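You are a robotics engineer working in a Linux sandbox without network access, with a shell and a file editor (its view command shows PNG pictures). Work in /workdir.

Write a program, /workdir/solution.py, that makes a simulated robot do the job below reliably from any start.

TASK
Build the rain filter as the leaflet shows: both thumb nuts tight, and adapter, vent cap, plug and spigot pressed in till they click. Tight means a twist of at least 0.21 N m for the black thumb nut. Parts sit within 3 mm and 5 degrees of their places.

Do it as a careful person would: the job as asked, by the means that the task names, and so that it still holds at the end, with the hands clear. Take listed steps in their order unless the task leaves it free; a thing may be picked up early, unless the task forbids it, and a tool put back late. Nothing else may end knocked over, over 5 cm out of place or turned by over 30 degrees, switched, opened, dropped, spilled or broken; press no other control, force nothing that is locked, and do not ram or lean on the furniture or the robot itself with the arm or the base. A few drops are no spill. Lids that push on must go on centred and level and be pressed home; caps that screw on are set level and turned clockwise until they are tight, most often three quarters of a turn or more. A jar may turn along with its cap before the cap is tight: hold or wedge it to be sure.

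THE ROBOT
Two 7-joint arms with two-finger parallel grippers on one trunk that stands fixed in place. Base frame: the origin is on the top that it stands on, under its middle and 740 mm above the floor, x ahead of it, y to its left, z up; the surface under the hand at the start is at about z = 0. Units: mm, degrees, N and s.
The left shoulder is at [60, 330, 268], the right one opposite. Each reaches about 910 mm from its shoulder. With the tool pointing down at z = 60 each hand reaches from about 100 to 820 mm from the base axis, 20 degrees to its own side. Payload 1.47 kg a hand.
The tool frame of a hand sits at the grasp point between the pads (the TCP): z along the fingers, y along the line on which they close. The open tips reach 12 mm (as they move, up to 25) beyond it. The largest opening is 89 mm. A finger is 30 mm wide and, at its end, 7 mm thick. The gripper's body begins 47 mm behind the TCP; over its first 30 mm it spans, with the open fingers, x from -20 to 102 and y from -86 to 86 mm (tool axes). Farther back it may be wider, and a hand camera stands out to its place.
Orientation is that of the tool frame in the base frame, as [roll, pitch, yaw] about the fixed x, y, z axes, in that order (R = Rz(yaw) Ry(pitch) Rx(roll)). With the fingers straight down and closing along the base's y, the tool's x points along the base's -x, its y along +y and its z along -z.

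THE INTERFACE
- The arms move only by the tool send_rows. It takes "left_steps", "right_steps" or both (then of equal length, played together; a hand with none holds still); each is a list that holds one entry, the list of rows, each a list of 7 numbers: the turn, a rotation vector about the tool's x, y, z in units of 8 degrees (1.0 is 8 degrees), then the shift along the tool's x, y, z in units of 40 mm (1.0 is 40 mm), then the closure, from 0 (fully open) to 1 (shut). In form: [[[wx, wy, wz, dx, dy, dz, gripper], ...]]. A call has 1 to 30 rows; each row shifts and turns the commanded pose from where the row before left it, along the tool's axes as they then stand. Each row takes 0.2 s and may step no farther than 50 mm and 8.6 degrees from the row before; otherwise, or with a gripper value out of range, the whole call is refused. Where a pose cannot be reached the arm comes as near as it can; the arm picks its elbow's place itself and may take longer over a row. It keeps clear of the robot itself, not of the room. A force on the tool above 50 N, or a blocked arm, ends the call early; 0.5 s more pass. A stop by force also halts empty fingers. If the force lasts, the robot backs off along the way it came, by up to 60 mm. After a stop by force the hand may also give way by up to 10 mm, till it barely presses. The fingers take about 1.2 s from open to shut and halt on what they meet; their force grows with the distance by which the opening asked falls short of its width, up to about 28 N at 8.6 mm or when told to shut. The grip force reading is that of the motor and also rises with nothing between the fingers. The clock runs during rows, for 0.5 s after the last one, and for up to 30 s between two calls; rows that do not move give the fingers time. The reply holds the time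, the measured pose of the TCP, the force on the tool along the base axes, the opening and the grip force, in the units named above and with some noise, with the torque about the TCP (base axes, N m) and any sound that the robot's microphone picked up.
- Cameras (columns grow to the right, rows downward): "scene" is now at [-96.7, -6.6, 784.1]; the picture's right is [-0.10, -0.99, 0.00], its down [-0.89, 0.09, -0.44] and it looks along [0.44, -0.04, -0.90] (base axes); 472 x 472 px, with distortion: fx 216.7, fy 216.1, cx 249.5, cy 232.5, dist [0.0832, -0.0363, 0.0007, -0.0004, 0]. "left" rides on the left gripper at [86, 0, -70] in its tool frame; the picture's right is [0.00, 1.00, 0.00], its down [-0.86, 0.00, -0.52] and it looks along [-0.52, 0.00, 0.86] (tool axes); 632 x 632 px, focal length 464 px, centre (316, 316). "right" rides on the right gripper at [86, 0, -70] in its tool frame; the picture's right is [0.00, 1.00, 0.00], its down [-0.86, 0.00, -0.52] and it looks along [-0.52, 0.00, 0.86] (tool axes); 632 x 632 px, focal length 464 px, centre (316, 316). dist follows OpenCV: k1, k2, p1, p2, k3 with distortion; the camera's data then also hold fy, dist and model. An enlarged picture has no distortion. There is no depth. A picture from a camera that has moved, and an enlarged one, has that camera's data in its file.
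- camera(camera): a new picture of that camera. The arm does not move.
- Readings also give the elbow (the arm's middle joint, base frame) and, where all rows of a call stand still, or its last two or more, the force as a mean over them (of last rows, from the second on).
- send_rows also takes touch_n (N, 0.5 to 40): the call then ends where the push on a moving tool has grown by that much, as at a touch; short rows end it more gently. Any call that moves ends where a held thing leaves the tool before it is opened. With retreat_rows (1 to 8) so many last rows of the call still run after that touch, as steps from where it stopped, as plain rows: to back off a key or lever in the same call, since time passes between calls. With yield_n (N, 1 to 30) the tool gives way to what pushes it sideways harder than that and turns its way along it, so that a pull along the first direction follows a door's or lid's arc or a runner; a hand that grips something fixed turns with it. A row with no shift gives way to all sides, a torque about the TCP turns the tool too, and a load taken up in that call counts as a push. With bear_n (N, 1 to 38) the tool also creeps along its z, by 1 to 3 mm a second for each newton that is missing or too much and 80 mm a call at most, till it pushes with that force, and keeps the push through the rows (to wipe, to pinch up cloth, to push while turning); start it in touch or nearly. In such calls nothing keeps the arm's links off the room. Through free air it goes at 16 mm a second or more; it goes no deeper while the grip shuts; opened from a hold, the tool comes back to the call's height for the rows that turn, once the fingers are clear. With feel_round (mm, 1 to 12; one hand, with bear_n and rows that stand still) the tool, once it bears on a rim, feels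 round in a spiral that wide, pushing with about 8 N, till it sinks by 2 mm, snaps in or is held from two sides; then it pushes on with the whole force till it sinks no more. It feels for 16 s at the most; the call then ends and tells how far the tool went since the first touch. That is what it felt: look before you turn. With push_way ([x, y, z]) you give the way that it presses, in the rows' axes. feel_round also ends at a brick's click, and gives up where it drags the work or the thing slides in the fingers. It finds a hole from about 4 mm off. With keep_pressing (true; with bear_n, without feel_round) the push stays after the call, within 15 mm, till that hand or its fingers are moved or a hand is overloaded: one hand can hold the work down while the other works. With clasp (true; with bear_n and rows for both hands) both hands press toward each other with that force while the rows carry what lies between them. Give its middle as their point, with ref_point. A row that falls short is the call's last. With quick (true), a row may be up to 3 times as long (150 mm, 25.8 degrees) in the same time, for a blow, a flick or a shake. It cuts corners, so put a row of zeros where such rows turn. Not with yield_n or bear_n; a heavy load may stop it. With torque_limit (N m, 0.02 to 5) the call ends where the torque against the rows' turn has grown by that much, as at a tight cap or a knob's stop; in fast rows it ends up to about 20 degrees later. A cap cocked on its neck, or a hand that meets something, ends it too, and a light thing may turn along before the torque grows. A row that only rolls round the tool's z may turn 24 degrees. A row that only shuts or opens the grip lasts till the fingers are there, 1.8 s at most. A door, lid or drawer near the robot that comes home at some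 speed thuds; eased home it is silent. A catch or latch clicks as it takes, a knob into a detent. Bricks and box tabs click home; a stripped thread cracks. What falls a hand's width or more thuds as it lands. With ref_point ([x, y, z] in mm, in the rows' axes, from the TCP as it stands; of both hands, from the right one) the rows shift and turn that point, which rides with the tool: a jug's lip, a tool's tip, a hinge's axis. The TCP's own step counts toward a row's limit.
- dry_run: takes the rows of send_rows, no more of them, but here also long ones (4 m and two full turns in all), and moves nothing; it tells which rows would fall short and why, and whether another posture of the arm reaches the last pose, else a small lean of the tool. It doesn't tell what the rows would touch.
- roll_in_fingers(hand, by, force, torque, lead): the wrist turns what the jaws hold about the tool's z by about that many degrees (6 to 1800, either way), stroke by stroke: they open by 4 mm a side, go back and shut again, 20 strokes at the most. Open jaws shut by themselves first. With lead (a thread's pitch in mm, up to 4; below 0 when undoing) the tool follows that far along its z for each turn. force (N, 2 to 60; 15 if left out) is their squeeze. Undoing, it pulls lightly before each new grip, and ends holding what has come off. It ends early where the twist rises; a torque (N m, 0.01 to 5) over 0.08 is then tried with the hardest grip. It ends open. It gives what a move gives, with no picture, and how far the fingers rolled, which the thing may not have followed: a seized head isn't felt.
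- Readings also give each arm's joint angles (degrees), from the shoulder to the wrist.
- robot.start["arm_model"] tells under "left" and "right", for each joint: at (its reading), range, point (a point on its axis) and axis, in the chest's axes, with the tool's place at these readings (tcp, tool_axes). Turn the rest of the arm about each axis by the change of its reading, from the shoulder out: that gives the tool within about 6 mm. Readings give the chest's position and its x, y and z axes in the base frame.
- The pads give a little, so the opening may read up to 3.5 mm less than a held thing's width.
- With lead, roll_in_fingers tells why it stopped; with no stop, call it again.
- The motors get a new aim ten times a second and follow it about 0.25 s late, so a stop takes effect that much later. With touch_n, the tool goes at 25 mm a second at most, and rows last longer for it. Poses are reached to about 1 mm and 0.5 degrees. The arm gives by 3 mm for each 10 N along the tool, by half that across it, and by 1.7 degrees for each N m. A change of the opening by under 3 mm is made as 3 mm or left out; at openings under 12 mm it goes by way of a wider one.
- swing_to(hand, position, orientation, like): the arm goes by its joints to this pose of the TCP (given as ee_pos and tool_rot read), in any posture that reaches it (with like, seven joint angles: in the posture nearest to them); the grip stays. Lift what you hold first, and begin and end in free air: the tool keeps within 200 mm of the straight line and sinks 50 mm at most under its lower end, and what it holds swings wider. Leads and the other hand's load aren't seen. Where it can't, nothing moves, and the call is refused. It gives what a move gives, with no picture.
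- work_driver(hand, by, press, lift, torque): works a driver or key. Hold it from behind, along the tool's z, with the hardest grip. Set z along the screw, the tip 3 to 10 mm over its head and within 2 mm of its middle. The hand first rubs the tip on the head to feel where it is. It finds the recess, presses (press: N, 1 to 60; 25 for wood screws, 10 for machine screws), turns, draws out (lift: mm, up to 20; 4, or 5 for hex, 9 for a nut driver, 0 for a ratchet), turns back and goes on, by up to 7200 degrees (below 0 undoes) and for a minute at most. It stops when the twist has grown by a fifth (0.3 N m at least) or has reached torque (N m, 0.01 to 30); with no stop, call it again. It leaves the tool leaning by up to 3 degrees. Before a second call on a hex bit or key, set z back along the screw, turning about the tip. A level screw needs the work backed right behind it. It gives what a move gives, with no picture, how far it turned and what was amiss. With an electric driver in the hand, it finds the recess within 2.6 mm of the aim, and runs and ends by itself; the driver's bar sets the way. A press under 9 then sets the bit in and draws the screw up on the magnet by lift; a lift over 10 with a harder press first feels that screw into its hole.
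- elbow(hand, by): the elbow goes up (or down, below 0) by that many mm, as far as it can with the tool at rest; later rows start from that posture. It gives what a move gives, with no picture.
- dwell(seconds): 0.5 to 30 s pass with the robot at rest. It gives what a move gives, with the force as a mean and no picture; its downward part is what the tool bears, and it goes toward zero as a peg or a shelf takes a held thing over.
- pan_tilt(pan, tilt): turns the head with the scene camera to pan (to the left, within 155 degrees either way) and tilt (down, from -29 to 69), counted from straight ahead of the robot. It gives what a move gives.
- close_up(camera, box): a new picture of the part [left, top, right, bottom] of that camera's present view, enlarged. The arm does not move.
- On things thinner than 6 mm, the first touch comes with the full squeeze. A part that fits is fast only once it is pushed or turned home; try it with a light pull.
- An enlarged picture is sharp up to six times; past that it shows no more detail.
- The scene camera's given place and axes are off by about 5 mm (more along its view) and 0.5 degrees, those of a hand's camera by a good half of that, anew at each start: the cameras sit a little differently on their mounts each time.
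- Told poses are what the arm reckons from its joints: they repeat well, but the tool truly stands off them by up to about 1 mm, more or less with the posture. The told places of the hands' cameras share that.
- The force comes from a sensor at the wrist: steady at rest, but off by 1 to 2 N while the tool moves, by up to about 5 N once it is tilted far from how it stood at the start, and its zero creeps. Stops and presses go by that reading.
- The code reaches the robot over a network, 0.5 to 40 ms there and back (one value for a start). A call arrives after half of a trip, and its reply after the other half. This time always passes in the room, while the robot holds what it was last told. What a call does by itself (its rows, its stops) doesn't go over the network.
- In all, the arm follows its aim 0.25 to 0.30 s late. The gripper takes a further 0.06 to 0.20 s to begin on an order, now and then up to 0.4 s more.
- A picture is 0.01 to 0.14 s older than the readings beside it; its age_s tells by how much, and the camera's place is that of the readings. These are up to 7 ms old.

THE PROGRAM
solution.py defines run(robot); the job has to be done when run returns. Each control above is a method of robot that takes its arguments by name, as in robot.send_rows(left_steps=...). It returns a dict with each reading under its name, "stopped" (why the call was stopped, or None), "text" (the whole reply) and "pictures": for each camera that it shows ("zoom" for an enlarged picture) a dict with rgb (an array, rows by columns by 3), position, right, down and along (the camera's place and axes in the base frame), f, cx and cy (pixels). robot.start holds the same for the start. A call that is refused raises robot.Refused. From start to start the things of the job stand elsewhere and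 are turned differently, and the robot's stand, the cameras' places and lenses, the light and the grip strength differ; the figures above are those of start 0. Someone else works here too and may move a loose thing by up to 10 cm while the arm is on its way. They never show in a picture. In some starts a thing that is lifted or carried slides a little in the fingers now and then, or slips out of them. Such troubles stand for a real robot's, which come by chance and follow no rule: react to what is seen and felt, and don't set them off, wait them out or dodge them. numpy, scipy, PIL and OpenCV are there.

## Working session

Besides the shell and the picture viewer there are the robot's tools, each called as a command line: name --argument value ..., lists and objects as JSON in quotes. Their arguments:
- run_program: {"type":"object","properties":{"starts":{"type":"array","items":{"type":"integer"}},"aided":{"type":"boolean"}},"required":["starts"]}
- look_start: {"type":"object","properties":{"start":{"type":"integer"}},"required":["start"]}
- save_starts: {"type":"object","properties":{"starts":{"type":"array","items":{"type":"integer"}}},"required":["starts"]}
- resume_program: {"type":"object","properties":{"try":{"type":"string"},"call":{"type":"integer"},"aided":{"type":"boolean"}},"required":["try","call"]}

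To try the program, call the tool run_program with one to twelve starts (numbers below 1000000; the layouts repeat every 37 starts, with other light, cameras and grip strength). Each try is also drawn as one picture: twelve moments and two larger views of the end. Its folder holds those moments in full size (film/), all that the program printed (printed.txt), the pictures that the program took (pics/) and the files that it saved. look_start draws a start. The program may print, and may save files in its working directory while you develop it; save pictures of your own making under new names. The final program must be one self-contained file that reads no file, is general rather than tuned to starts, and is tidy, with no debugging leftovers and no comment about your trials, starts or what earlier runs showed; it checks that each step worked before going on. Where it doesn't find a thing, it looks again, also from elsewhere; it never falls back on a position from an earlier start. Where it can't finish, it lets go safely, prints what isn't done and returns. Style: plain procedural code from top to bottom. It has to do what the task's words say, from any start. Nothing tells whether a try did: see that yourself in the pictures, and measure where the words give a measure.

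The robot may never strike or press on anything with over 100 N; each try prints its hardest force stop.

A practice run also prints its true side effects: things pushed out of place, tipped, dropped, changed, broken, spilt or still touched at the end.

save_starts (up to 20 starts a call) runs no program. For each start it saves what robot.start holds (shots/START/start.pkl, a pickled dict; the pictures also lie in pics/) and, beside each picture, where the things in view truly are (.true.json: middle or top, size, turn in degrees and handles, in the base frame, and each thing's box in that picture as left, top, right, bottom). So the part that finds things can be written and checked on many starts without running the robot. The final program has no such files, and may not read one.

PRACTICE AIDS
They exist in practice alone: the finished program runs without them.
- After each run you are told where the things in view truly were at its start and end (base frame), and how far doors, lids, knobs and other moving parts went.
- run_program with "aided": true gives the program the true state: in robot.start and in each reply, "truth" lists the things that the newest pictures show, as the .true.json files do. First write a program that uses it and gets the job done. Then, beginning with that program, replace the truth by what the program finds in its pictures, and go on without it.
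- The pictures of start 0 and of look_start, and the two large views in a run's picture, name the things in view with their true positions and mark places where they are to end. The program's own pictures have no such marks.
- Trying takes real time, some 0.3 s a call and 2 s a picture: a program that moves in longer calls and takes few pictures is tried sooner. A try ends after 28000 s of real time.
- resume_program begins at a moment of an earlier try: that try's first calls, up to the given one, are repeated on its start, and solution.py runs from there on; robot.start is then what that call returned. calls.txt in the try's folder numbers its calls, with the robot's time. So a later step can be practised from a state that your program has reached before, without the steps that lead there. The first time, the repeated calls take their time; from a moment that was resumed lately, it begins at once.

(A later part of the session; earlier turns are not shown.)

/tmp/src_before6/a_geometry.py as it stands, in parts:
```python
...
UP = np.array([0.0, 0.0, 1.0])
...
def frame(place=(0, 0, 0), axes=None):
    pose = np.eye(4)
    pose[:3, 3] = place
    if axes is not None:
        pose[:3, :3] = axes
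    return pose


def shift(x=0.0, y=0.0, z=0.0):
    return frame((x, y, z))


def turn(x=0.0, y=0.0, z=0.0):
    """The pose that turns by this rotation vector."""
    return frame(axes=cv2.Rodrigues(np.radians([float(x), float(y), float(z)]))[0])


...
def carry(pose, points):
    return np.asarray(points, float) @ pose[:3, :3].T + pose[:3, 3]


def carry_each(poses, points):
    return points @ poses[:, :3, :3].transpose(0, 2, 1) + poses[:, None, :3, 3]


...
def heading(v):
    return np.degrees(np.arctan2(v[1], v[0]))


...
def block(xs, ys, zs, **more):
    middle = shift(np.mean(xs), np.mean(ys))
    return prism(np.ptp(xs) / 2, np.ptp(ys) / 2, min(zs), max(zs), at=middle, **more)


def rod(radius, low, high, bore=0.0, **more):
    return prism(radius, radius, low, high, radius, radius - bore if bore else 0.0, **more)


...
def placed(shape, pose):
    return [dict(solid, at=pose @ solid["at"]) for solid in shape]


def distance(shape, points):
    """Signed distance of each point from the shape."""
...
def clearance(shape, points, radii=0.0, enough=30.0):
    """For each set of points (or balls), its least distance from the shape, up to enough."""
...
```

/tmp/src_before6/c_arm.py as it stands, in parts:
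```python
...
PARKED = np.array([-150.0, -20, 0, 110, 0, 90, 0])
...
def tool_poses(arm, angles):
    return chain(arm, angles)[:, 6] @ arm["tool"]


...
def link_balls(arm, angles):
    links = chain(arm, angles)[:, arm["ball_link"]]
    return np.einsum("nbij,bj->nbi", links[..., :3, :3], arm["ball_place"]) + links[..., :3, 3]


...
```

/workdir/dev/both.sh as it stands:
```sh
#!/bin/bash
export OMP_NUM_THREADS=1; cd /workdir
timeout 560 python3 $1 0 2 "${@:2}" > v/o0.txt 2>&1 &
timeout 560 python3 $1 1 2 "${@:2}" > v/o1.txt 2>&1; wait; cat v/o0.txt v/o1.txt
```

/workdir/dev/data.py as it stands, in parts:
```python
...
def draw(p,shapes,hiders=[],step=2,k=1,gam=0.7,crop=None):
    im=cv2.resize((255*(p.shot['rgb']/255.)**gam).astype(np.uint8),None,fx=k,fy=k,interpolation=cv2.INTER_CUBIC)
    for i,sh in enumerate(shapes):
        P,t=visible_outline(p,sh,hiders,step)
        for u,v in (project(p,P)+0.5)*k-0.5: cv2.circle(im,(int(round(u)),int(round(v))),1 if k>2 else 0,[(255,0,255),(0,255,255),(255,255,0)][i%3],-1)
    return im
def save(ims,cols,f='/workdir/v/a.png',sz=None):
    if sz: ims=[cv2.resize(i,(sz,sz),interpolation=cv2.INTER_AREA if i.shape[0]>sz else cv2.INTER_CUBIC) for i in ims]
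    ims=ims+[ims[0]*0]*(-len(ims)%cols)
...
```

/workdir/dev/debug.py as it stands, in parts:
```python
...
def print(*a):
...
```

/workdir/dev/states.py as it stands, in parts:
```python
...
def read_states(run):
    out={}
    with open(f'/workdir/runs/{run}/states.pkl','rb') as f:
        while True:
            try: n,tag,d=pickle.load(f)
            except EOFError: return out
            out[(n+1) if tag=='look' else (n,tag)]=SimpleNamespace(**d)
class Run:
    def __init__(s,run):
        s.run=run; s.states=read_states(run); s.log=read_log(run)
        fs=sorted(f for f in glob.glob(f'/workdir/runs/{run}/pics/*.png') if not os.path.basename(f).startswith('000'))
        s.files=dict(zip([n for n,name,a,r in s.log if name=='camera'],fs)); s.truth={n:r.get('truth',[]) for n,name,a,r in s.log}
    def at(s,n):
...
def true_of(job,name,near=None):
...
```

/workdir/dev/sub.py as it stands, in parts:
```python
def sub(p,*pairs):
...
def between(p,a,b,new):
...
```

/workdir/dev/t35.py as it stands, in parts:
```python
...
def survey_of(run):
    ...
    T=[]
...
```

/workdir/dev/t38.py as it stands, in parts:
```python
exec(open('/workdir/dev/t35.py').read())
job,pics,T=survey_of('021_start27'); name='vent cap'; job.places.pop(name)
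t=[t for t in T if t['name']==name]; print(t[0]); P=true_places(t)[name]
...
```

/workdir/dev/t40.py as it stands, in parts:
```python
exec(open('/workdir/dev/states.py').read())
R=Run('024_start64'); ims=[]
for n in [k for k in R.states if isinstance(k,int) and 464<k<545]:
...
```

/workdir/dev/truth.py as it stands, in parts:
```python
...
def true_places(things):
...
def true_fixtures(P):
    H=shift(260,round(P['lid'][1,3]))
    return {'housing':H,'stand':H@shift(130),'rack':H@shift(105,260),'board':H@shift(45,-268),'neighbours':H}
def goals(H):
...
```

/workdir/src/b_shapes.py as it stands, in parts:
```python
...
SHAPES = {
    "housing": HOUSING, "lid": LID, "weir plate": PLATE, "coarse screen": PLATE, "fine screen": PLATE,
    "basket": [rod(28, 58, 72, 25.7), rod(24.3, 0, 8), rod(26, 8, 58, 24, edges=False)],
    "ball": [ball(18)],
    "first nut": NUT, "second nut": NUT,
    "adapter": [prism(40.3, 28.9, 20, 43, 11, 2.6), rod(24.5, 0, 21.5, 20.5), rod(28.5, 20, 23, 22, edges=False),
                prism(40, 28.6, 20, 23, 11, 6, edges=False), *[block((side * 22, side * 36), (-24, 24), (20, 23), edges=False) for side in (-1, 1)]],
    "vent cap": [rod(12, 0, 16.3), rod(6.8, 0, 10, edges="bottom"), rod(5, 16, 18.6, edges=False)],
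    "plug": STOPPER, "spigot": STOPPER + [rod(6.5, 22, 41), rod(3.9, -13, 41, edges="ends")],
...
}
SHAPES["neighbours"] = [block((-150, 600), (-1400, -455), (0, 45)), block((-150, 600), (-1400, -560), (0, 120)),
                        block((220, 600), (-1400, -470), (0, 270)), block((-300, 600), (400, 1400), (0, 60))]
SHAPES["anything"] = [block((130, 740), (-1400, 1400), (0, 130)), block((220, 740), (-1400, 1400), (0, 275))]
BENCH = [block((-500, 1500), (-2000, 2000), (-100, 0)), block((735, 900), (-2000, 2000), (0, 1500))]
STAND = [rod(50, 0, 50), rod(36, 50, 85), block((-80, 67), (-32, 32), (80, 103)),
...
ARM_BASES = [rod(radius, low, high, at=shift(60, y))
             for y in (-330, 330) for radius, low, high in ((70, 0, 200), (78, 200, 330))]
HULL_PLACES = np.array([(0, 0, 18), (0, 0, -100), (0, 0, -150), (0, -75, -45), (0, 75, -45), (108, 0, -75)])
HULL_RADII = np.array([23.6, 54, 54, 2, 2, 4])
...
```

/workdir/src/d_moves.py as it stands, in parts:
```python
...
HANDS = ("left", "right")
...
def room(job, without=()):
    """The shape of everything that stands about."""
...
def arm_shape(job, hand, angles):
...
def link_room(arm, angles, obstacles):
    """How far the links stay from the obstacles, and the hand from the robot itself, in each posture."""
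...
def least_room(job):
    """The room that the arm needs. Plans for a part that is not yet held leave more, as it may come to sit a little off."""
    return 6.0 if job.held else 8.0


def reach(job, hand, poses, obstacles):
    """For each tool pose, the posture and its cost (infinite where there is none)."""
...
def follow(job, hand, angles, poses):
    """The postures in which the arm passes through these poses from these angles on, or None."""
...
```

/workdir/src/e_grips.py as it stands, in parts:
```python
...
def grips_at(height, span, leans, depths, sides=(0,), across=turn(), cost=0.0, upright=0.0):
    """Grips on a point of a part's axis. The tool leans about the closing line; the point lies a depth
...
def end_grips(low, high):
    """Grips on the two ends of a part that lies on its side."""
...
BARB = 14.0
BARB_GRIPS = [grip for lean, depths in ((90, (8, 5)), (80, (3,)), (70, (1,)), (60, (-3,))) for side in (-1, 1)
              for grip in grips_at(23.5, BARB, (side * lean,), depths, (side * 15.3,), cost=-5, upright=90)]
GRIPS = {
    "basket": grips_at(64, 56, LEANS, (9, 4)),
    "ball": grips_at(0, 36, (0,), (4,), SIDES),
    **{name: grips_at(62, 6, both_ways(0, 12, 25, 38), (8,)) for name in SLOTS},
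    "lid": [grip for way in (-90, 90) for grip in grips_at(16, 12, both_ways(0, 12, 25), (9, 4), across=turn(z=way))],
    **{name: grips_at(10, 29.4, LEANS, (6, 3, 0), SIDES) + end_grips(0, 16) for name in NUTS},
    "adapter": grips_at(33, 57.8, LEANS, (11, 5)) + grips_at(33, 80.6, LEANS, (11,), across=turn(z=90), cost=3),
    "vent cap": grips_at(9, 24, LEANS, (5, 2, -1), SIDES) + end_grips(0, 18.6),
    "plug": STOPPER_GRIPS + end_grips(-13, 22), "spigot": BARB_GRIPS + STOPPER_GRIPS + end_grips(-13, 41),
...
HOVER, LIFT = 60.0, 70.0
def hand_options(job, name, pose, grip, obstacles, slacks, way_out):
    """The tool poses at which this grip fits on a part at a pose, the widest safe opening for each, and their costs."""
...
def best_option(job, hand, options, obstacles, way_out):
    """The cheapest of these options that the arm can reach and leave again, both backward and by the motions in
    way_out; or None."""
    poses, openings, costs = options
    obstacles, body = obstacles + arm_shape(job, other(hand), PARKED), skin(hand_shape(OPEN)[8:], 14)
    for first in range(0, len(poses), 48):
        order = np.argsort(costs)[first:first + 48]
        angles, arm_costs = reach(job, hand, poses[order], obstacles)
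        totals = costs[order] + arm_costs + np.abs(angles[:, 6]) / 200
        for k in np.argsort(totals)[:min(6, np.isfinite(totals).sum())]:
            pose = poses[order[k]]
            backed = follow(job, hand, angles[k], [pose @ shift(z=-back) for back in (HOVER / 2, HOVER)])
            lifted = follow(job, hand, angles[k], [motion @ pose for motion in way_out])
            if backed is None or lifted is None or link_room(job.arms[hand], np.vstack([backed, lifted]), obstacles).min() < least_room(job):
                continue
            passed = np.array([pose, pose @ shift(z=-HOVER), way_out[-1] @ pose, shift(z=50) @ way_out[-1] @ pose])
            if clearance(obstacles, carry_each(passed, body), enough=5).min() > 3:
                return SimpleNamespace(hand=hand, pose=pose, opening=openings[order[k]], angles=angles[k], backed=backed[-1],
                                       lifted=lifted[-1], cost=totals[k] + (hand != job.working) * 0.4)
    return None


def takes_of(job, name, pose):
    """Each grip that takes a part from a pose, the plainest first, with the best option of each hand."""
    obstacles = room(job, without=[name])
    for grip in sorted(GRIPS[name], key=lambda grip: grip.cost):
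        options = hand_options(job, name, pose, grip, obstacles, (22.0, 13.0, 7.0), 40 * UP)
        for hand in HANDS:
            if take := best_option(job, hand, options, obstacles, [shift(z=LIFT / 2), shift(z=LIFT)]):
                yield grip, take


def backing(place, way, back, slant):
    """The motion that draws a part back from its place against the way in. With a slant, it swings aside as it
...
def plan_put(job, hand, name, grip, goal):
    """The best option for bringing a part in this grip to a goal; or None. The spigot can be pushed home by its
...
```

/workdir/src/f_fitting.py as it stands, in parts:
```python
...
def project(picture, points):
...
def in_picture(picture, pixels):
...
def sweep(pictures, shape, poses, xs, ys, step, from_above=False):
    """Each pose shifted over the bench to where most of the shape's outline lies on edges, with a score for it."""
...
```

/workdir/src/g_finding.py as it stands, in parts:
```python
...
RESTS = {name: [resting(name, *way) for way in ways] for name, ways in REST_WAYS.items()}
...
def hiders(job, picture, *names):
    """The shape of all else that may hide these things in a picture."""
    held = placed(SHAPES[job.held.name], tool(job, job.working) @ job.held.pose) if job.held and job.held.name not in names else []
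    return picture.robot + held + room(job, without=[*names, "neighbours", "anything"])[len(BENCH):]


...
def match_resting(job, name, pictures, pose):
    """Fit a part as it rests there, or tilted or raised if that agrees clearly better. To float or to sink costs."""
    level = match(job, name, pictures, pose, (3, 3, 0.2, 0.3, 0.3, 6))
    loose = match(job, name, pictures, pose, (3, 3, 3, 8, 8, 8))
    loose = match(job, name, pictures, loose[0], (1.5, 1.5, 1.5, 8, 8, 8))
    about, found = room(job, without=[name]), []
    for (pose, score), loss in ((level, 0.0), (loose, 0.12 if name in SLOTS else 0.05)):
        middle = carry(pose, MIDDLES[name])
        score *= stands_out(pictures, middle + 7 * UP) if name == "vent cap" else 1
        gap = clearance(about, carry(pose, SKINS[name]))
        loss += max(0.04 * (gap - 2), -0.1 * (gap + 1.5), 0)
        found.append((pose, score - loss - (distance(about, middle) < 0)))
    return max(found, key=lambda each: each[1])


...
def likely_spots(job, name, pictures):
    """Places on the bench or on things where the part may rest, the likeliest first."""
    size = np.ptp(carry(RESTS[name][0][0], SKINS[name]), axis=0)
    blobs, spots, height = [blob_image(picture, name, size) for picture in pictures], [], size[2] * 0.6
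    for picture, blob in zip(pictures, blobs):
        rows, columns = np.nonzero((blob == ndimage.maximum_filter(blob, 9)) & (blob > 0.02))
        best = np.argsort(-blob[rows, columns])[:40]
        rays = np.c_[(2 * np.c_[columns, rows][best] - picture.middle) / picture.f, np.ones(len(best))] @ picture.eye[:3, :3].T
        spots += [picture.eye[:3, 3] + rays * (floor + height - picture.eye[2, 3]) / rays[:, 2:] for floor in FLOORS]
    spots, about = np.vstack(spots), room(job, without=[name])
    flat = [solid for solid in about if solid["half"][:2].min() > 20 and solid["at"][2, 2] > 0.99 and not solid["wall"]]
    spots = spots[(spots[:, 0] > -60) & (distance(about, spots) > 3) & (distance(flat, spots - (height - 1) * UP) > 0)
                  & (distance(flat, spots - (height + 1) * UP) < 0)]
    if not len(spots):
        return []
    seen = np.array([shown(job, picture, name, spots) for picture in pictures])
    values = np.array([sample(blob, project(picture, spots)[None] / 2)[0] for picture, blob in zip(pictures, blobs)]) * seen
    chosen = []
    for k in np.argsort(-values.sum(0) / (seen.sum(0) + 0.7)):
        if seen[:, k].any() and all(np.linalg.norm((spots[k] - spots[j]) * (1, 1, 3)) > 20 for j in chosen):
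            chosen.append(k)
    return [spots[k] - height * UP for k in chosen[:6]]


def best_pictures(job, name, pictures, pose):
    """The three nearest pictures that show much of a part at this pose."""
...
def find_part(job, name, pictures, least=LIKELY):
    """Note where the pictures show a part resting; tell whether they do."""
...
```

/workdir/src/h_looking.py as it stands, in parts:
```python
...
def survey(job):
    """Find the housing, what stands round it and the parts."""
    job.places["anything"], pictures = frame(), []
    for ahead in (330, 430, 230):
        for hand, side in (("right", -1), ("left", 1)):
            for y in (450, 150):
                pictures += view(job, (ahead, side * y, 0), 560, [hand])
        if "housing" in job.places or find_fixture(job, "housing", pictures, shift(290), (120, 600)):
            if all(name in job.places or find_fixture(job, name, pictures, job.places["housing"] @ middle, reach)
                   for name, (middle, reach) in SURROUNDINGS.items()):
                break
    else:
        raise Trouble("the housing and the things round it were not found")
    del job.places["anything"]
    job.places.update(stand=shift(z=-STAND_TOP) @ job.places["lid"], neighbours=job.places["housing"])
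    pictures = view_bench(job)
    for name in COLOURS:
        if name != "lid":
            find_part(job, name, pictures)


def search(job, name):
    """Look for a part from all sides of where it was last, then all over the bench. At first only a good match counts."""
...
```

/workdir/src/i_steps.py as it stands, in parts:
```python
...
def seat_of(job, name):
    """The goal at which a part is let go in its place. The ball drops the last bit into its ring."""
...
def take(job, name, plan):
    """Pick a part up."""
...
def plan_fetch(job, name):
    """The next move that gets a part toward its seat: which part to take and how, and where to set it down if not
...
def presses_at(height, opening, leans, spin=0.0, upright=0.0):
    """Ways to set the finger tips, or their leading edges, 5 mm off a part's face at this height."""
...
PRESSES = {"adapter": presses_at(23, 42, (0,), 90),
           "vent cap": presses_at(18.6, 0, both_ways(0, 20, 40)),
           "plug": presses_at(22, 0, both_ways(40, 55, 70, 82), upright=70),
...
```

View /workdir/v/a.png

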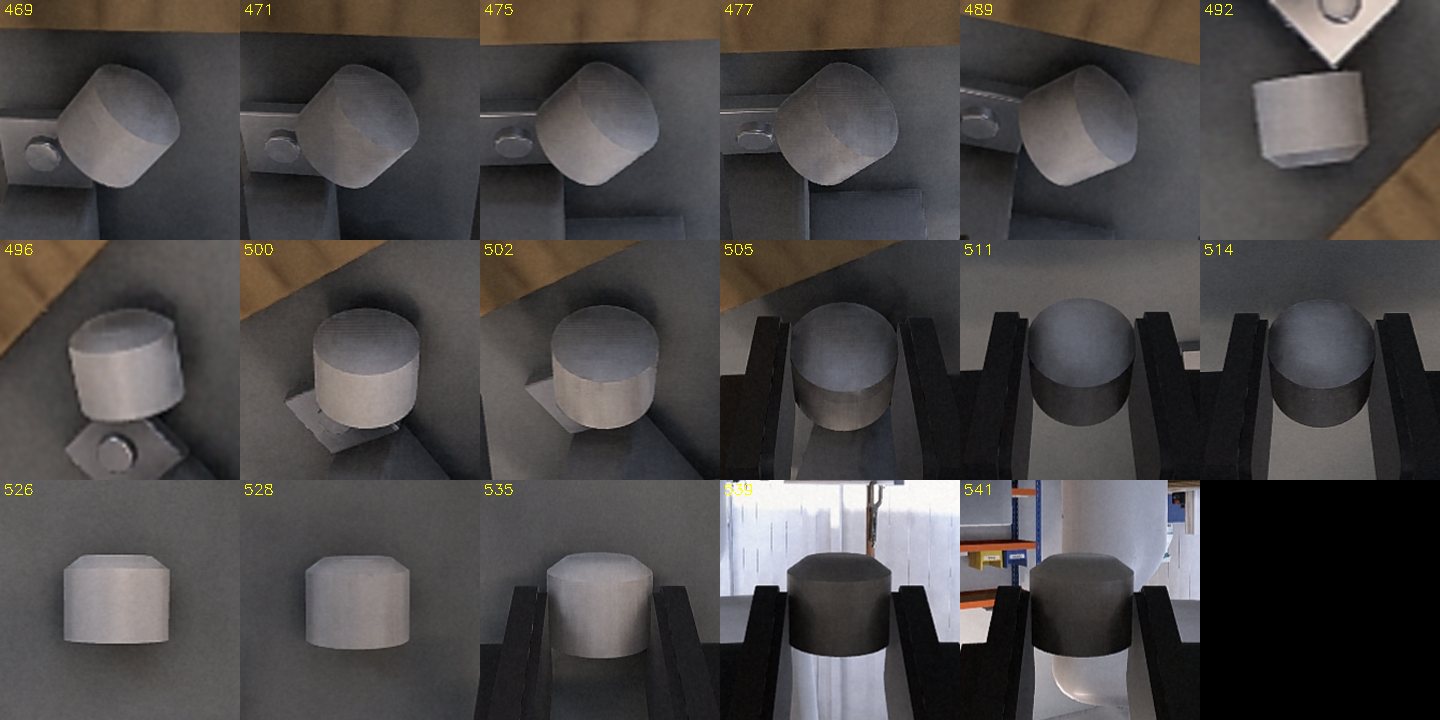

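```bash
cd /workdir && cat > dev/scores.py <<'E'
import re,glob,sys,numpy as np,collections
D=collections.defaultdict(list)
for f in [f for a in sys.argv[1:] for f in glob.glob(f'/workdir/runs/{a}/debug.txt')]:
    for l in open(f):
        m=re.search(r'find ([a-z ]+) n=(\d+) ([\d.]+) ([\d.]+)s at \[.*\] err \[(.*)\] tilt (\d+)/(\d+)',l)
        if m:
            e=np.linalg.norm(np.array(m[5].split(),float)); ok=e<4 and (abs(int(m[6])-int(m[7]))<8 or m[1]=='ball')
            D[m[1].replace('first ','').replace('second ',''),'far' if int(m[2])>2 else 'close',ok].append(float(m[3]))
        m=re.search(r'find ([a-z ]+) n=(9) .*NONE',l)
        if m: D[m[1],'none',False].append(0)
for k in sorted(D): print(k,len(D[k]),np.round(np.percentile(D[k],[0,10,50,100]),2))
E
python3 dev/scores.py '021*' '024*'; cat dev/sub.py dev/lib.py
```

```text
('adapter', 'close', True) 48 [0.44 0.48 0.56 0.69]
('adapter', 'far', True) 21 [0.6  0.63 0.7  0.76]
('ball', 'close', True) 50 [0.65 0.75 0.86 1.01]
('ball', 'far', True) 22 [0.61 0.66 0.82 0.91]
('basket', 'close', True) 51 [0.31 0.56 0.71 0.83]
('basket', 'far', True) 22 [0.51 0.58 0.61 0.72]
('coarse screen', 'close', True) 48 [0.81 0.84 0.89 0.95]
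('coarse screen', 'far', True) 20 [0.77 0.81 0.87 0.96]
('fine screen', 'close', True) 48 [0.58 0.66 0.73 0.85]
('fine screen', 'far', True) 20 [0.5  0.51 0.58 0.66]
('lid', 'close', True) 48 [0.63 0.68 0.74 0.85]
('nut', 'close', np.False_) 1 [0.29 0.29 0.29 0.29]
('nut', 'close', True) 107 [0.4  0.47 0.59 0.75]
('nut', 'far', np.False_) 1 [0.66 0.66 0.66 0.66]
('nut', 'far', True) 45 [0.45 0.56 0.67 0.77]
('plug', 'close', True) 53 [0.62 0.67 0.74 0.88]
('plug', 'far', np.False_) 1 [0.61 0.61 0.61 0.61]
('plug', 'far', True) 23 [0.54 0.59 0.65 0.76]
('spigot', 'close', True) 99 [0.48 0.55 0.6  0.76]
('spigot', 'far', np.False_) 4 [0.48 0.5  0.56 0.61]
('spigot', 'far', True) 20 [0.52 0.53 0.59 0.68]
('vent cap', 'close', np.False_) 18 [0.29 0.33 0.42 0.52]
('vent cap', 'close', True) 53 [0.5  0.67 0.81 0.97]
('vent cap', 'far', False) 8 [0.23 0.32 0.42 0.8 ]
('vent cap', 'far', True) 19 [0.47 0.64 0.76 0.84]
('weir plate', 'close', True) 51 [0.47 0.55 0.61 0.69]
('weir plate', 'far', True) 20 [0.34 0.4  0.48 0.62]
def sub(p,*pairs):
    p=p if p.startswith('/') else '/workdir/src/'+p; s=open(p).read()
    for a,b in pairs:
        assert s.count(a)==1,(p,s.count(a),a); s=s.replace(a,b)
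    open(p,'w').write(s)
def between(p,a,b,new):
    p=p if p.startswith('/') else '/workdir/src/'+p; s=open(p).read()
    i=s.index(a); j=s.index(b,i) if b else len(s); open(p,'w').write(s[:i]+new+s[j:])
import glob, pickle, json, sys, time
exec(''.join(open(f).read() for f in sorted(glob.glob('/workdir/src/*.py'))))
exec(open('/workdir/dev/truth.py').read())
def start_of(k): return pickle.load(open(f'/workdir/shots/{k}/start.pkl','rb'))
def truth_of(k):
    out=[]
    for c in('scene','left','right'):
        for t in json.load(open(f'/workdir/shots/{k}/pics/000_{c}.true.json'))['things']:
            if not any(o['name']==t['name'] and o['centre']==t['centre'] for o in out): out.append(t)
    return out
```

```bash
cd /workdir && cat > dev/t41.py <<'E'
exec(open('/workdir/dev/states.py').read())
R=Run('024_start45'); ims=[]
for n in [k for k in R.states if isinstance(k,int) and 490<k<540][:13]:
    job,p=R.at(n); print(n,p.eye[:3,3])
    if n in (493,497,500) or p.eye[1,3]<-200: ims.append(draw(p,[placed(SHAPES['neighbours'][:3],job.places['housing'])],step=6))
save(ims[:6],3,sz=520)
E
OMP_NUM_THREADS=1 python3 dev/t41.py
```

```text
493 [ 280.8 -381.3  329.9]
497 [ 220.2 -320.8  318.5]
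500 [ 398.2 -264.2  285.8]
509 [ 396.8 -497.5  285.5]
514 [489.2 249.1 401.4]
517 [294.6 249.4 400.9]
520 [172.3 176.2 387.2]
523 [ 99.1 -10.8 399.8]
526 [294.1 -10.7 399.9]
529 [488.7 -10.6 400.1]
532 [ 489.1 -280.3  399.8]
535 [ 294.3 -280.6  399.5]
538 [ 202.8 -280.1  385.8]
```

View /workdir/v/a.png

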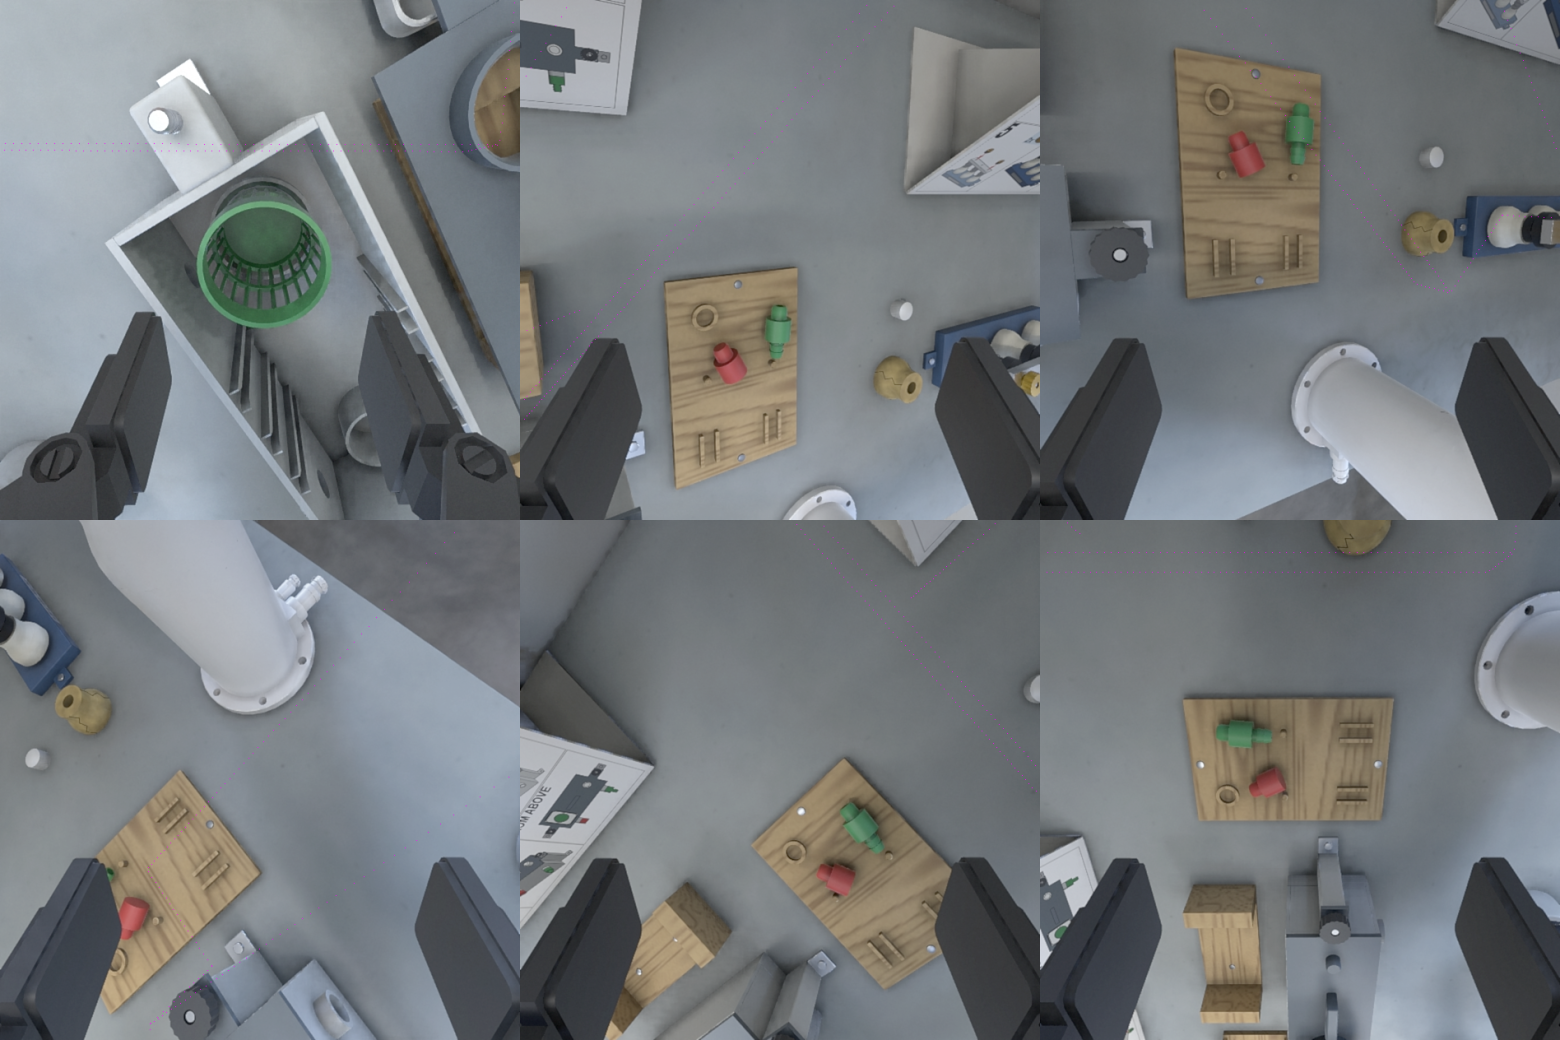

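```bash
cd /workdir && python3 - <<'E'
exec(open('dev/sub.py').read())
sub('b_shapes.py',
 ('"vent cap": [rod(12, 0, 16.3), rod(6.8, 0, 10, edges="bottom"), rod(5, 16, 18.6, edges=False)],',
  '"vent cap": [rod(12, 0, 16), rod(6.8, 0, 10, edges="bottom"), rod(8.3, 16, 19, edges="top")],'),
 ('''SHAPES["neighbours"] = [block((-150, 600), (-1400, -455), (0, 45)), block((-150, 600), (-1400, -560), (0, 120)),
                        block((220, 600), (-1400, -470), (0, 270)), block((-300, 600), (400, 1400), (0, 60))]
SHAPES["anything"] = [block((130, 740), (-1400, 1400), (0, 130)), block((220, 740), (-1400, 1400), (0, 275))]
''','''# Spaces that the arms keep out of: the work places next door, the verge before them (into which only the fingers
# dip, after a part that lies there), and the whole bench as long as it is not known.
ZONES = {"neighbours": [block((-150, 600), (-1400, -560), (0, 120)), block((220, 600), (-1400, -470), (0, 270)),
                        block((-300, 600), (400, 1400), (0, 60))],
         "verge": [block((-150, 600), (-560, -455), (0, 45))],
         "anything": [block((130, 740), (-1400, 1400), (0, 130)), block((220, 740), (-1400, 1400), (0, 275))]}
SHAPES.update(ZONES)
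'''))
sub('g_finding.py',
 ('without=[*names, "neighbours", "anything"]','without=[*names, *ZONES]'),
 ('about, found = room(job, without=[name]), []','about, found = room(job, without=[name, "verge"]), []'),
 ('spots, about = np.vstack(spots), room(job, without=[name])','spots, about = np.vstack(spots), room(job, without=[name, "verge"])'),
 ('spots[(spots[:, 0] > -60) & ','spots[(np.abs(spots[:, 0] - 290) < 350) & '))
sub('h_looking.py',('neighbours=job.places["housing"])','neighbours=job.places["housing"], verge=job.places["housing"])'))
sub('e_grips.py',
 ('''    obstacles = room(job, without=[name])
    for grip in sorted(GRIPS[name], key=lambda grip: grip.cost):
        options = hand_options(job, name, pose, grip, obstacles, (22.0, 13.0, 7.0), 40 * UP)''',
  '''    obstacles, known = room(job, without=[name]), room(job, without=[name, "verge"])
    for grip in sorted(GRIPS[name], key=lambda grip: grip.cost):
        options = hand_options(job, name, pose, grip, known, (22.0, 13.0, 7.0), 40 * UP)'''),
 ('end_grips(0, 18.6)','end_grips(0, 19)'))
sub('i_steps.py',('presses_at(18.6,','presses_at(19,'))
sub('/workdir/dev/truth.py',("'neighbours':H}","'neighbours':H,'verge':H}"))
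sub('/workdir/dev/states.py',("""glob.glob(f'/workdir/runs/{run}/pics/*.png') if not os.path.basename(f).startswith('000'))""","""glob.glob(f'/workdir/runs/{run}/pics/*.png') if not os.path.basename(f).startswith('000_')); fs.sort(key=lambda f:int(os.path.basename(f).split('_')[0]))"""),
 ("        out[(n+1) if tag=='look'","        if 'neighbours' in d['places']: d['places'].setdefault('verge',d['places']['neighbours'])\n            out[(n+1) if tag=='look'"))
E
sed -n 1,14p dev/states.py
cat > dev/t42.py <<'E'
exec(open('/workdir/dev/states.py').read())
for run in ('024_start53','024_start71','021_start16','021_start34')[int(sys.argv[1])::int(sys.argv[2])]:
    R=Run(run); key=[k for k in R.states if not isinstance(k,int) and k[1]=='spigot'][0]; job=R.states[key]
    print(run,job.places['housing'][:3,3],job.places['spigot'][:3,3],job.places['spigot'][:3,2],len(job.failures))
    seat=seat_of(job,'spigot')
    for lr in (8,7,6,5,4,2):
        least_room=lambda job:lr
        out=[]
        for g in BARB_GRIPS:
            for h in HANDS:
                o=plan_put(job,h,'spigot',g,seat)
                if o: out.append(f'{h[0]}{g.lean}/{o.slant}/{o.cost:.0f}')
        print('  room',lr,out,flush=True)
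    least_room=lambda job:8
    print('  takes',[(g.lean,t.hand[0]) for g,t in takes_of(job,'spigot',job.places['spigot']) if g.span==BARB])
E
dev/both.sh dev/t42.py
```

```text
exec(open('/workdir/dev/data.py').read())
np.set_printoptions(precision=1,suppress=True,linewidth=170)
def read_states(run):
    out={}
    with open(f'/workdir/runs/{run}/states.pkl','rb') as f:
        while True:
            try: n,tag,d=pickle.load(f)
            except EOFError: return out
            if 'neighbours' in d['places']: d['places'].setdefault('verge',d['places']['neighbours'])
            out[(n+1) if tag=='look' else (n,tag)]=SimpleNamespace(**d)
class Run:
    def __init__(s,run):
        s.run=run; s.states=read_states(run); s.log=read_log(run)
        fs=sorted(f for f in glob.glob(f'/workdir/runs/{run}/pics/*.png') if not os.path.basename(f).startswith('000_')); fs.sort(key=lambda f:int(os.path.basename(f).split('_')[0]))
024_start53 [259.9 439.7   0.3] [252.2 166.8  20.8] [-1.   0.1  0. ] 3
  room 8 []
  room 7 ['l-80/-33/7', 'l80/-33/7']
  room 6 ['l-80/-33/7', 'l80/-33/7']
  room 5 ['l-80/-33/7', 'l80/-33/7']
  room 4 ['l-80/-33/7', 'l80/-33/7']
  room 2 ['l-80/-33/7', 'l80/-33/7']
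  takes [(-90, 'r'), (90, 'r'), (-90, 'l'), (-90, 'r'), (90, 'l'), (90, 'r'), (-80, 'r'), (80, 'r'), (-70, 'r'), (70, 'r')]
021_start16 [259.9 440.1   0. ] [252.6 167.1  20.8] [-1.   0.1 -0. ] 1
  room 8 ['l-80/-33/7', 'l80/-33/7']
  room 7 ['l-80/-33/7', 'l80/-33/7']
  room 6 ['l-80/-33/7', 'l80/-33/7']
  room 5 ['l-80/-33/7', 'l80/-33/7']
  room 4 ['l-80/-33/7', 'l80/-33/7']
  room 2 ['l-80/-33/7', 'l80/-33/7']
  takes [(-90, 'r'), (90, 'r'), (-90, 'l'), (-90, 'r'), (90, 'l'), (90, 'r'), (-80, 'r'), (80, 'r'), (-70, 'r'), (70, 'r')]
024_start71 [259.4 440.1   0.4] [288.  144.3  20.8] [-0.9 -0.4 -0. ] 1
  room 8 []
  room 7 ['l-80/-33/7', 'l80/-33/7']
  room 6 ['l-80/-33/7', 'l80/-33/7']
  room 5 ['l-80/-33/7', 'l80/-33/7']
  room 4 ['l-80/-33/7', 'l80/-33/7']
  room 2 ['l-80/-33/7', 'l80/-33/7']
  takes [(-90, 'l'), (-90, 'r'), (90, 'l'), (90, 'r')]
021_start34 [259.5 441.5   0.8] [289.1 144.7  20.8] [-0.9 -0.4 -0. ] 2
  room 8 ['l-80/-33/7', 'l80/-33/7']
  room 7 ['l-80/-33/7', 'l80/-33/7']
  room 6 ['l-80/-33/7', 'l80/-33/7']
  room 5 ['l-80/-33/7', 'l80/-33/7']
  room 4 ['l-80/-33/7', 'l80/-33/7']
  room 2 ['l-80/-33/7', 'l80/-33/7']
  takes [(-90, 'l'), (-90, 'r'), (90, 'l'), (90, 'r')]
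```

```bash
cd /workdir && cat > dev/t43.py <<'E'
exec(open('/workdir/dev/states.py').read())
R=Run('024_start71'); key=[k for k in R.states if not isinstance(k,int) and k[1]=='spigot'][0]; job=R.states[key]
seat=seat_of(job,'spigot'); least_room=lambda job:-5
ob=room(job,without=['spigot'])+arm_shape(job,'right',PARKED); arm=job.arms['left']
print(seat.pose[:3,3])
def parts(angles):
    balls, moving = link_balls(arm, angles), arm["ball_link"] > 0
    inner = arm["ball_link"] < 3
    hull = carry_each(tool_poses(arm, angles), HULL_PLACES)
    own = np.linalg.norm(hull[:, :, None] - balls[:, None, inner], axis=-1) - arm["ball_radius"][inner]
    return np.array([clearance(ob, balls[:, moving], arm["ball_radius"][moving]).min(),((own.min(2) - HULL_RADII).min(1) - 10).min()]),(distance(ARM_BASES,hull)-HULL_RADII).min(0)
for lean,depth in ((90,8),(90,5),(90,2),(85,4),(80,3),(80,1),(75,2),(70,1),(60,-3)):
    g=grips_at(23.5,BARB,(lean,),(depth,),(15.3,))[0]
    options=hand_options(job,'spigot',seat.pose,g,room(job,without=['spigot']),(12.,6.),-seat.way*seat.lead/2)
    for k in range(len(options[0])):
        pose=options[0][k]; ang,c=reach(job,'left',pose[None],ob)
        if not np.isfinite(c[0]): continue
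        o=[]
        for slant in (0,-20,-33,-42):
            f=follow(job,'left',ang[0],[backing(seat.pose,seat.way,17*p,slant)@pose for p in (0,.3,.6,1)])
            o.append('-' if f is None else f'{link_room(arm,f,ob).min():.1f}')
        b=follow(job,'left',ang[0],[pose@shift(z=-x) for x in (30,60)])
        print(lean,depth,'z',pose[:3,2],'x',pose[:3,0],*parts(ang),o,'back',None if b is None else link_room(arm,b,ob).round(1))
E
OMP_NUM_THREADS=1 python3 dev/t43.py
```

```text
[196.4 358.   60.1]
90 8 z [ 0.  -0.7 -0.7] x [-1.  0. -0.] [29.1 35.6] [ 7.7 23.3 45.7 27.  86.5 19.6] ['-8.6', '3.0', '7.7', '7.7'] back [15.3 26.1]
90 5 z [ 0.  -0.7 -0.7] x [-1.  0. -0.] [29.7 37.1] [ 8.3 24.9 47.  27.4 88.2 21.7] ['-7.9', '4.4', '8.3', '8.3'] back [16.2 27.4]
90 2 z [ 0.  -0.7 -0.7] x [-1.  0. -0.] [30.  38.8] [ 8.9 26.5 48.4 27.8 89.8 23.8] ['-7.1', '5.9', '8.9', '8.9'] back [17.2 28.6]
85 4 z [ 0.1 -0.7 -0.7] x [-1.  -0.1 -0.1] [30.  31.2] [ 8.  17.8 39.1 21.8 84.4 15.9] ['-8.1', '4.2', '8.0', '8.0'] back [13.6 22.8]
85 4 z [ 0.1 -0.9 -0.5] x [-1.  -0.1 -0. ] [30.  44.2] [ 8.1 33.3 68.7 30.5 80.2 29.1] ['-8.0', '2.0', '-17.9', '-19.9'] back [16.  29.1]
85 4 z [ 0.1 -1.  -0.3] x [-1.  -0.1 -0. ] [16.6 53.8] [ 8.1 43.4 84.2 43.6 71.2 37.5] ['-8.0', '-9.1', '-42.6', '-38.1'] back [17.7 30. ]
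80 3 z [ 0.2 -0.7 -0.7] x [-1.  -0.1 -0.1] [30.  24.1] [ 7.7 10.7 31.6 16.  80.5 10.3] ['-8.4', '3.4', '7.7', '7.7'] back [10.8 17.1]
80 3 z [ 0.2 -0.9 -0.5] x [-1.  -0.1 -0.1] [30.  38.7] [ 7.8 26.5 61.1 25.  76.1 21.6] ['-8.4', '4.0', '-10.6', '-15.9'] back [13.3 24.4]
80 3 z [ 0.2 -1.  -0.3] x [-1.  -0.2 -0. ] [25.1 51.8] [ 7.8 36.8 76.8 38.5 66.8 28.8] ['-8.3', '2.9', '-30.3', '-34.9'] back [14.9 28.7]
80 1 z [ 0.2 -0.7 -0.7] x [-1.  -0.1 -0.1] [30. 25.] [ 7.8 11.6 32.3 16.  81.5 11.8] ['-8.3', '4.1', '7.8', '7.8'] back [11.2 17.7]
80 1 z [ 0.2 -0.9 -0.5] x [-1.  -0.1 -0.1] [30.  39.3] [ 7.9 27.8 62.5 25.5 77.3 23.3] ['-8.1', '5.0', '-10.1', '-14.7'] back [13.9 25.3]
80 1 z [ 0.2 -1.  -0.3] x [-1.  -0.2 -0. ] [25.9 52.8] [ 8.  38.3 78.4 39.5 68.1 30.7] ['-8.0', '2.9', '-30.6', '-35.5'] back [15.6 29.8]
75 2 z [ 0.3 -0.7 -0.7] x [-1.  -0.2 -0.2] [30. 17.] [ 7.3  3.5 24.7 10.3 76.5  5. ] ['-8.8', '-1.1', '3.5', '3.5'] back [8. 8.]
75 2 z [ 0.3 -0.8 -0.5] x [-1.  -0.2 -0.1] [30. 33.] [ 7.4 19.5 53.3 19.4 71.7 14.2] ['-8.8', '3.5', '-0.1', '-13.7'] back [10.4 19.6]
75 2 z [ 0.3 -0.9 -0.3] x [-1.  -0.2 -0.1] [30.  46.5] [ 7.4 29.8 69.  33.2 62.1 20.1] ['-8.8', '3.6', '-15.5', '-41.4'] back [12.  23.8]
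70 1 z [ 0.3 -0.7 -0.7] x [-0.9 -0.2 -0.2] [30. 10.] [ 6.9 -3.7 18.7  4.5 72.2 -0.1] ['-12.0', '-5.6', '-3.7', '-3.7'] back [2.1 3.2]
70 1 z [ 0.3 -0.8 -0.5] x [-0.9 -0.3 -0.2] [30.  27.1] [ 6.9 12.3 45.4 13.6 67.1  6.9] ['-9.2', '3.0', '6.9', '-6.8'] back [ 7.4 14.6]
70 1 z [ 0.3 -0.9 -0.2] x [-0.9 -0.3 -0.1] [30.  40.9] [ 6.9 22.6 60.9 27.6 57.1 11.5] ['-9.2', '3.1', '-1.6', '-26.5'] back [ 9.  18.7]
60 -3 z [ 0.5 -0.8 -0.2] x [-0.9 -0.5 -0.1] [30.  29.7] [ 5.4  8.5 45.8 16.4 47.4 -3. ] ['-10.7', '-3.0', '-3.0', '-3.0'] back [2.7 8.6]
```

```bash
cd /workdir && python3 - <<'E'
exec(open('dev/sub.py').read())
sub('d_moves.py',('return 6.0 if job.held else 8.0','return 4.0 if job.held else 6.0'))
between('e_grips.py','        for k in np.argsort(totals)[:min(6','def takes_of','''        found = []
        for k in np.argsort(totals)[:min(6, np.isfinite(totals).sum())]:
            if found and min(option.cost for option in found) < totals[k] + 0.5:
                break
            pose = poses[order[k]]
            backed = follow(job, hand, angles[k], [pose @ shift(z=-back) for back in (HOVER / 2, HOVER)])
            lifted = follow(job, hand, angles[k], [motion @ pose for motion in way_out])
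            if backed is None or lifted is None:
                continue
            free = link_room(job.arms[hand], np.vstack([angles[k], backed, lifted]), obstacles).min()
            passed = np.array([pose, pose @ shift(z=-HOVER), way_out[-1] @ pose, shift(z=50) @ way_out[-1] @ pose])
            if free > least_room(job) and clearance(obstacles, carry_each(passed, body), enough=5).min() > 3:
                found.append(SimpleNamespace(hand=hand, pose=pose, opening=openings[order[k]], backed=backed[-1],
                                             angles=angles[k], lifted=lifted[-1],
                                             cost=totals[k] + max(10 - free, 0) + (hand != job.working) * 0.4))
        if found:
            return min(found, key=lambda option: option.cost)
    return None


''')
E
cat > dev/t42.py <<'E'
exec(open('/workdir/dev/states.py').read())
for run in ('024_start53','024_start71','021_start16','021_start34')[int(sys.argv[1])::int(sys.argv[2])]:
    R=Run(run); key=[k for k in R.states if not isinstance(k,int) and k[1]=='spigot'][0]; job=R.states[key]; H=job.places['housing']
    for d in ((0,0),(-1.2,0),(1,1.5),(-0.5,-1.5)):
        job.places['housing']=shift(*d)@H; t=time.time(); keep=job.places['spigot']
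        try: m,p,s=plan_fetch(job,'spigot'); print(run,d,p.take.hand,p.grip.lean,round(p.cost),s and s.pose[:3,3],round(time.time()-t),flush=True)
        except Trouble: print(run,d,'NONE'); job.places['spigot']=keep
E
dev/both.sh dev/t42.py
```

```text
024_start53 (0, 0) right 90 5 [444.3  58.8  13.5] 17
024_start53 (-1.2, 0) right 90 5 [443.1  58.8  13.5] 18
024_start53 (1, 1.5) right 90 5 [445.3  60.3  13.5] 18
024_start53 (-0.5, -1.5) right 90 5 [443.8  57.3  13.5] 17
021_start16 (0, 0) right 90 5 [446.3  60.2  12.8] 16
021_start16 (-1.2, 0) right 90 5 [445.1  60.2  12.8] 16
021_start16 (1, 1.5) right 90 5 [447.3  61.7  12.8] 16
021_start16 (-0.5, -1.5) right 90 5 [445.8  58.7  12.8] 15
024_start71 (0, 0) left 90 5 [445.2  59.9  13.4] 13
024_start71 (-1.2, 0) left 90 5 [444.   59.9  13.4] 14
024_start71 (1, 1.5) left 90 5 [446.2  61.4  13.4] 14
024_start71 (-0.5, -1.5) left 90 5 [444.7  58.4  13.4] 14
021_start34 (0, 0) left 90 5 [446.1  61.8  13. ] 12
021_start34 (-1.2, 0) left 90 5 [444.9  61.8  13. ] 13
021_start34 (1, 1.5) left 90 5 [447.1  63.3  13. ] 13
021_start34 (-0.5, -1.5) left 90 5 [445.6  60.3  13. ] 14
```

```bash
cd /workdir && cat > dev/t44.py <<'E'
exec(open('/workdir/dev/t35.py').read())
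name='vent cap'
def true_pose(t): return true_places([t])[name]
def rep(job,ok,t):
    if not ok: return 'NONE'
    P=job.places[name]; return f"{job.score:.2f} off {np.linalg.norm(carry(P,[0,0,9.5])-t['centre']):.1f} axis {P[:3,2]}"
for run,groups in (('024_start64',[(469,),(469,471),(475,),(475,477),(492,496),(500,),(500,502),(526,),(526,528)]),('021_start27',[]))[int(sys.argv[1])::int(sys.argv[2])]:
    job,pics,T=survey_of(run); t=[t for t in T if t['name']==name][0]
    job.places.pop(name,None); t0=time.time(); ok=find_part(job,name,pics); print(run,'survey',rep(job,ok,t),t['yaw'],round(time.time()-t0))
    for flip in (0,180):
        P=frame(t['centre'])@turn(z=t['yaw']+flip)@turn(x=90)@shift(z=-9.5)
        print('   given',P[:3,2],round(match_resting(job,name,best_pictures(job,name,pics,P),P)[1],2))
    R=Run(run)
    for g in groups:
        pics=[R.at(n)[1] for n in g]; job=R.at(g[-1])[0]; t=true_of(job,name); before=job.places.get(name)
        t0=time.time(); ok=find_part(job,name,pics); o=rep(job,ok,t); s=[]
        for flip in (0,180):
            P=frame(t['centre'])@turn(z=t['yaw']+flip)@turn(x=90)@shift(z=-9.5); s.append(round(match_resting(job,name,pics,P)[1],2))
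        print(g,o,round(time.time()-t0),'given',s,flush=True)
E
dev/both.sh dev/t44.py
```

```text
024_start64 survey 0.42 off 3.1 axis [-0.  0.  1.] 142.0 27
   given [0.6 0.8 0. ] 0.62
   given [-0.6 -0.8  0. ] 0.74
(469,) 0.56 off 0.7 axis [-0.6 -0.8 -0. ] 4 given [np.float64(0.66), np.float64(0.71)]
(469, 471) 0.63 off 0.7 axis [-0.6 -0.8 -0. ] 8 given [np.float64(0.63), np.float64(0.68)]
(475,) 0.38 off 1.7 axis [ 0.  -0.4  0.9] 12 given [np.float64(0.67), np.float64(0.67)]
(475, 477) 0.38 off 2.1 axis [ 0.  -0.4  0.9] 17 given [np.float64(0.64), np.float64(0.66)]
(492, 496) 0.37 off 2.3 axis [1. 0. 0.] 11 given [np.float64(0.72), np.float64(0.84)]
(500,) 0.83 off 3.7 axis [0.6 0.8 0. ] 0 given [np.float64(0.73), np.float64(0.74)]
(500, 502) 0.80 off 3.5 axis [0.6 0.8 0. ] 1 given [np.float64(0.7), np.float64(0.71)]
(526,) 0.90 off 0.9 axis [-1.  0.  0.] 0 given [np.float64(0.73), np.float64(0.87)]
(526, 528) 0.83 off 0.7 axis [-1.  0.  0.] 1 given [np.float64(0.61), np.float64(0.8)]
021_start27 survey 0.37 off 2.4 axis [-0.1  0.1  1. ] 142.0 24
   given [0.6 0.8 0. ] 0.6
   given [-0.6 -0.8  0. ] 0.7
```

```bash
cd /workdir && cat > dev/t45.py <<'E'
exec(open('/workdir/dev/t35.py').read())
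name='vent cap'; ims=[]
for run in ('024_start64','021_start27'):
    job,pics,T=survey_of(run); t=[t for t in T if t['name']==name][0]; job.places.pop(name,None)
    spots=likely_spots(job,name,pics); print(np.array(spots),t['centre'])
    rests=RESTS[name][2]; spot=spots[0]; steps=np.linspace(-0.4,0.4,29)*24
    showing=best_pictures(job,name,pics,frame(spot)@rests[0])
    sw=sweep(showing,SHAPES[name],[frame(spot)@r for r in rests],steps,steps,4)
    for P,s in sw[::2]: print('  ',round(heading(P[:3,2])),carry(P,[0,0,9.5]),round(s,3),round(match_resting(job,name,showing,P)[1],2))
    for p in pics:
        u,v=project(p,np.array(t['centre'],float)); s=int(28*p.f/np.linalg.norm(p.eye[:3,3]-t['centre']))
        if in_picture(p,np.array([u,v])):
            ims.append(cv2.resize(cv2.getRectSubPix(p.shot['rgb'],(2*s,2*s),(float(u),float(v))),(200,200),interpolation=cv2.INTER_CUBIC))
save(ims,6)
E
OMP_NUM_THREADS=1 python3 dev/t45.py
```

```text
[[236.6 -38.4  -0. ]
 [ 44.  -63.7  -0. ]
 [  8.4 112.8  -0. ]
 [342.1 375.9   8. ]
 [260.4 206.1  20. ]
 [340.4 414.    8. ]] [238.0, -37.0, 12.0]
   0 [236.6 -34.9  11.9] 0.269 0.38
   30 [235.9 -36.3  11.9] 0.237 0.6
   60 [238.  -33.6  11.9] 0.168 0.61
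   90 [233.9 -34.3  11.9] 0.141 0.32
   120 [235.9 -33.6  11.9] 0.289 0.41
   150 [235.2 -33.6  11.9] 0.322 0.45
   180 [233.9 -34.9  11.9] 0.27 0.4
   -150 [233.9 -35.6  11.9] 0.238 0.41
   -120 [236.6 -34.9  11.9] 0.186 0.73
   -90 [235.2 -36.3  11.9] 0.17 0.39
   -60 [237.3 -34.9  11.9] 0.305 0.41
   -30 [237.3 -34.3  11.9] 0.338 0.46
[[ 236.6  -37.3   -0. ]
 [ 259.2  304.1   -0. ]
 [  24.1   54.9   -0. ]
 [ 424.5  362.3   -0. ]
 [  71.3   92.3   -0. ]
 [  91.  -186.9   -0. ]] [238.0, -37.0, 12.0]
   0 [235.9 -33.9  11.9] 0.265 0.31
   30 [235.9 -34.6  11.9] 0.267 0.49
   60 [238.7 -34.6  11.9] 0.232 0.57
   90 [236.6 -35.3  11.9] 0.154 0.28
   120 [236.6 -34.6  11.9] 0.306 0.36
   150 [236.6 -33.2  11.9] 0.358 0.42
   180 [233.2 -33.9  11.9] 0.267 0.34
   -150 [233.9 -34.6  11.9] 0.259 0.62
   -120 [238.7 -36.   11.9] 0.238 0.7
   -90 [237.3 -38.7  11.9] 0.181 0.3
   -60 [236.6 -36.   11.9] 0.312 0.37
   -30 [238.  -34.6  11.9] 0.38 0.41
```

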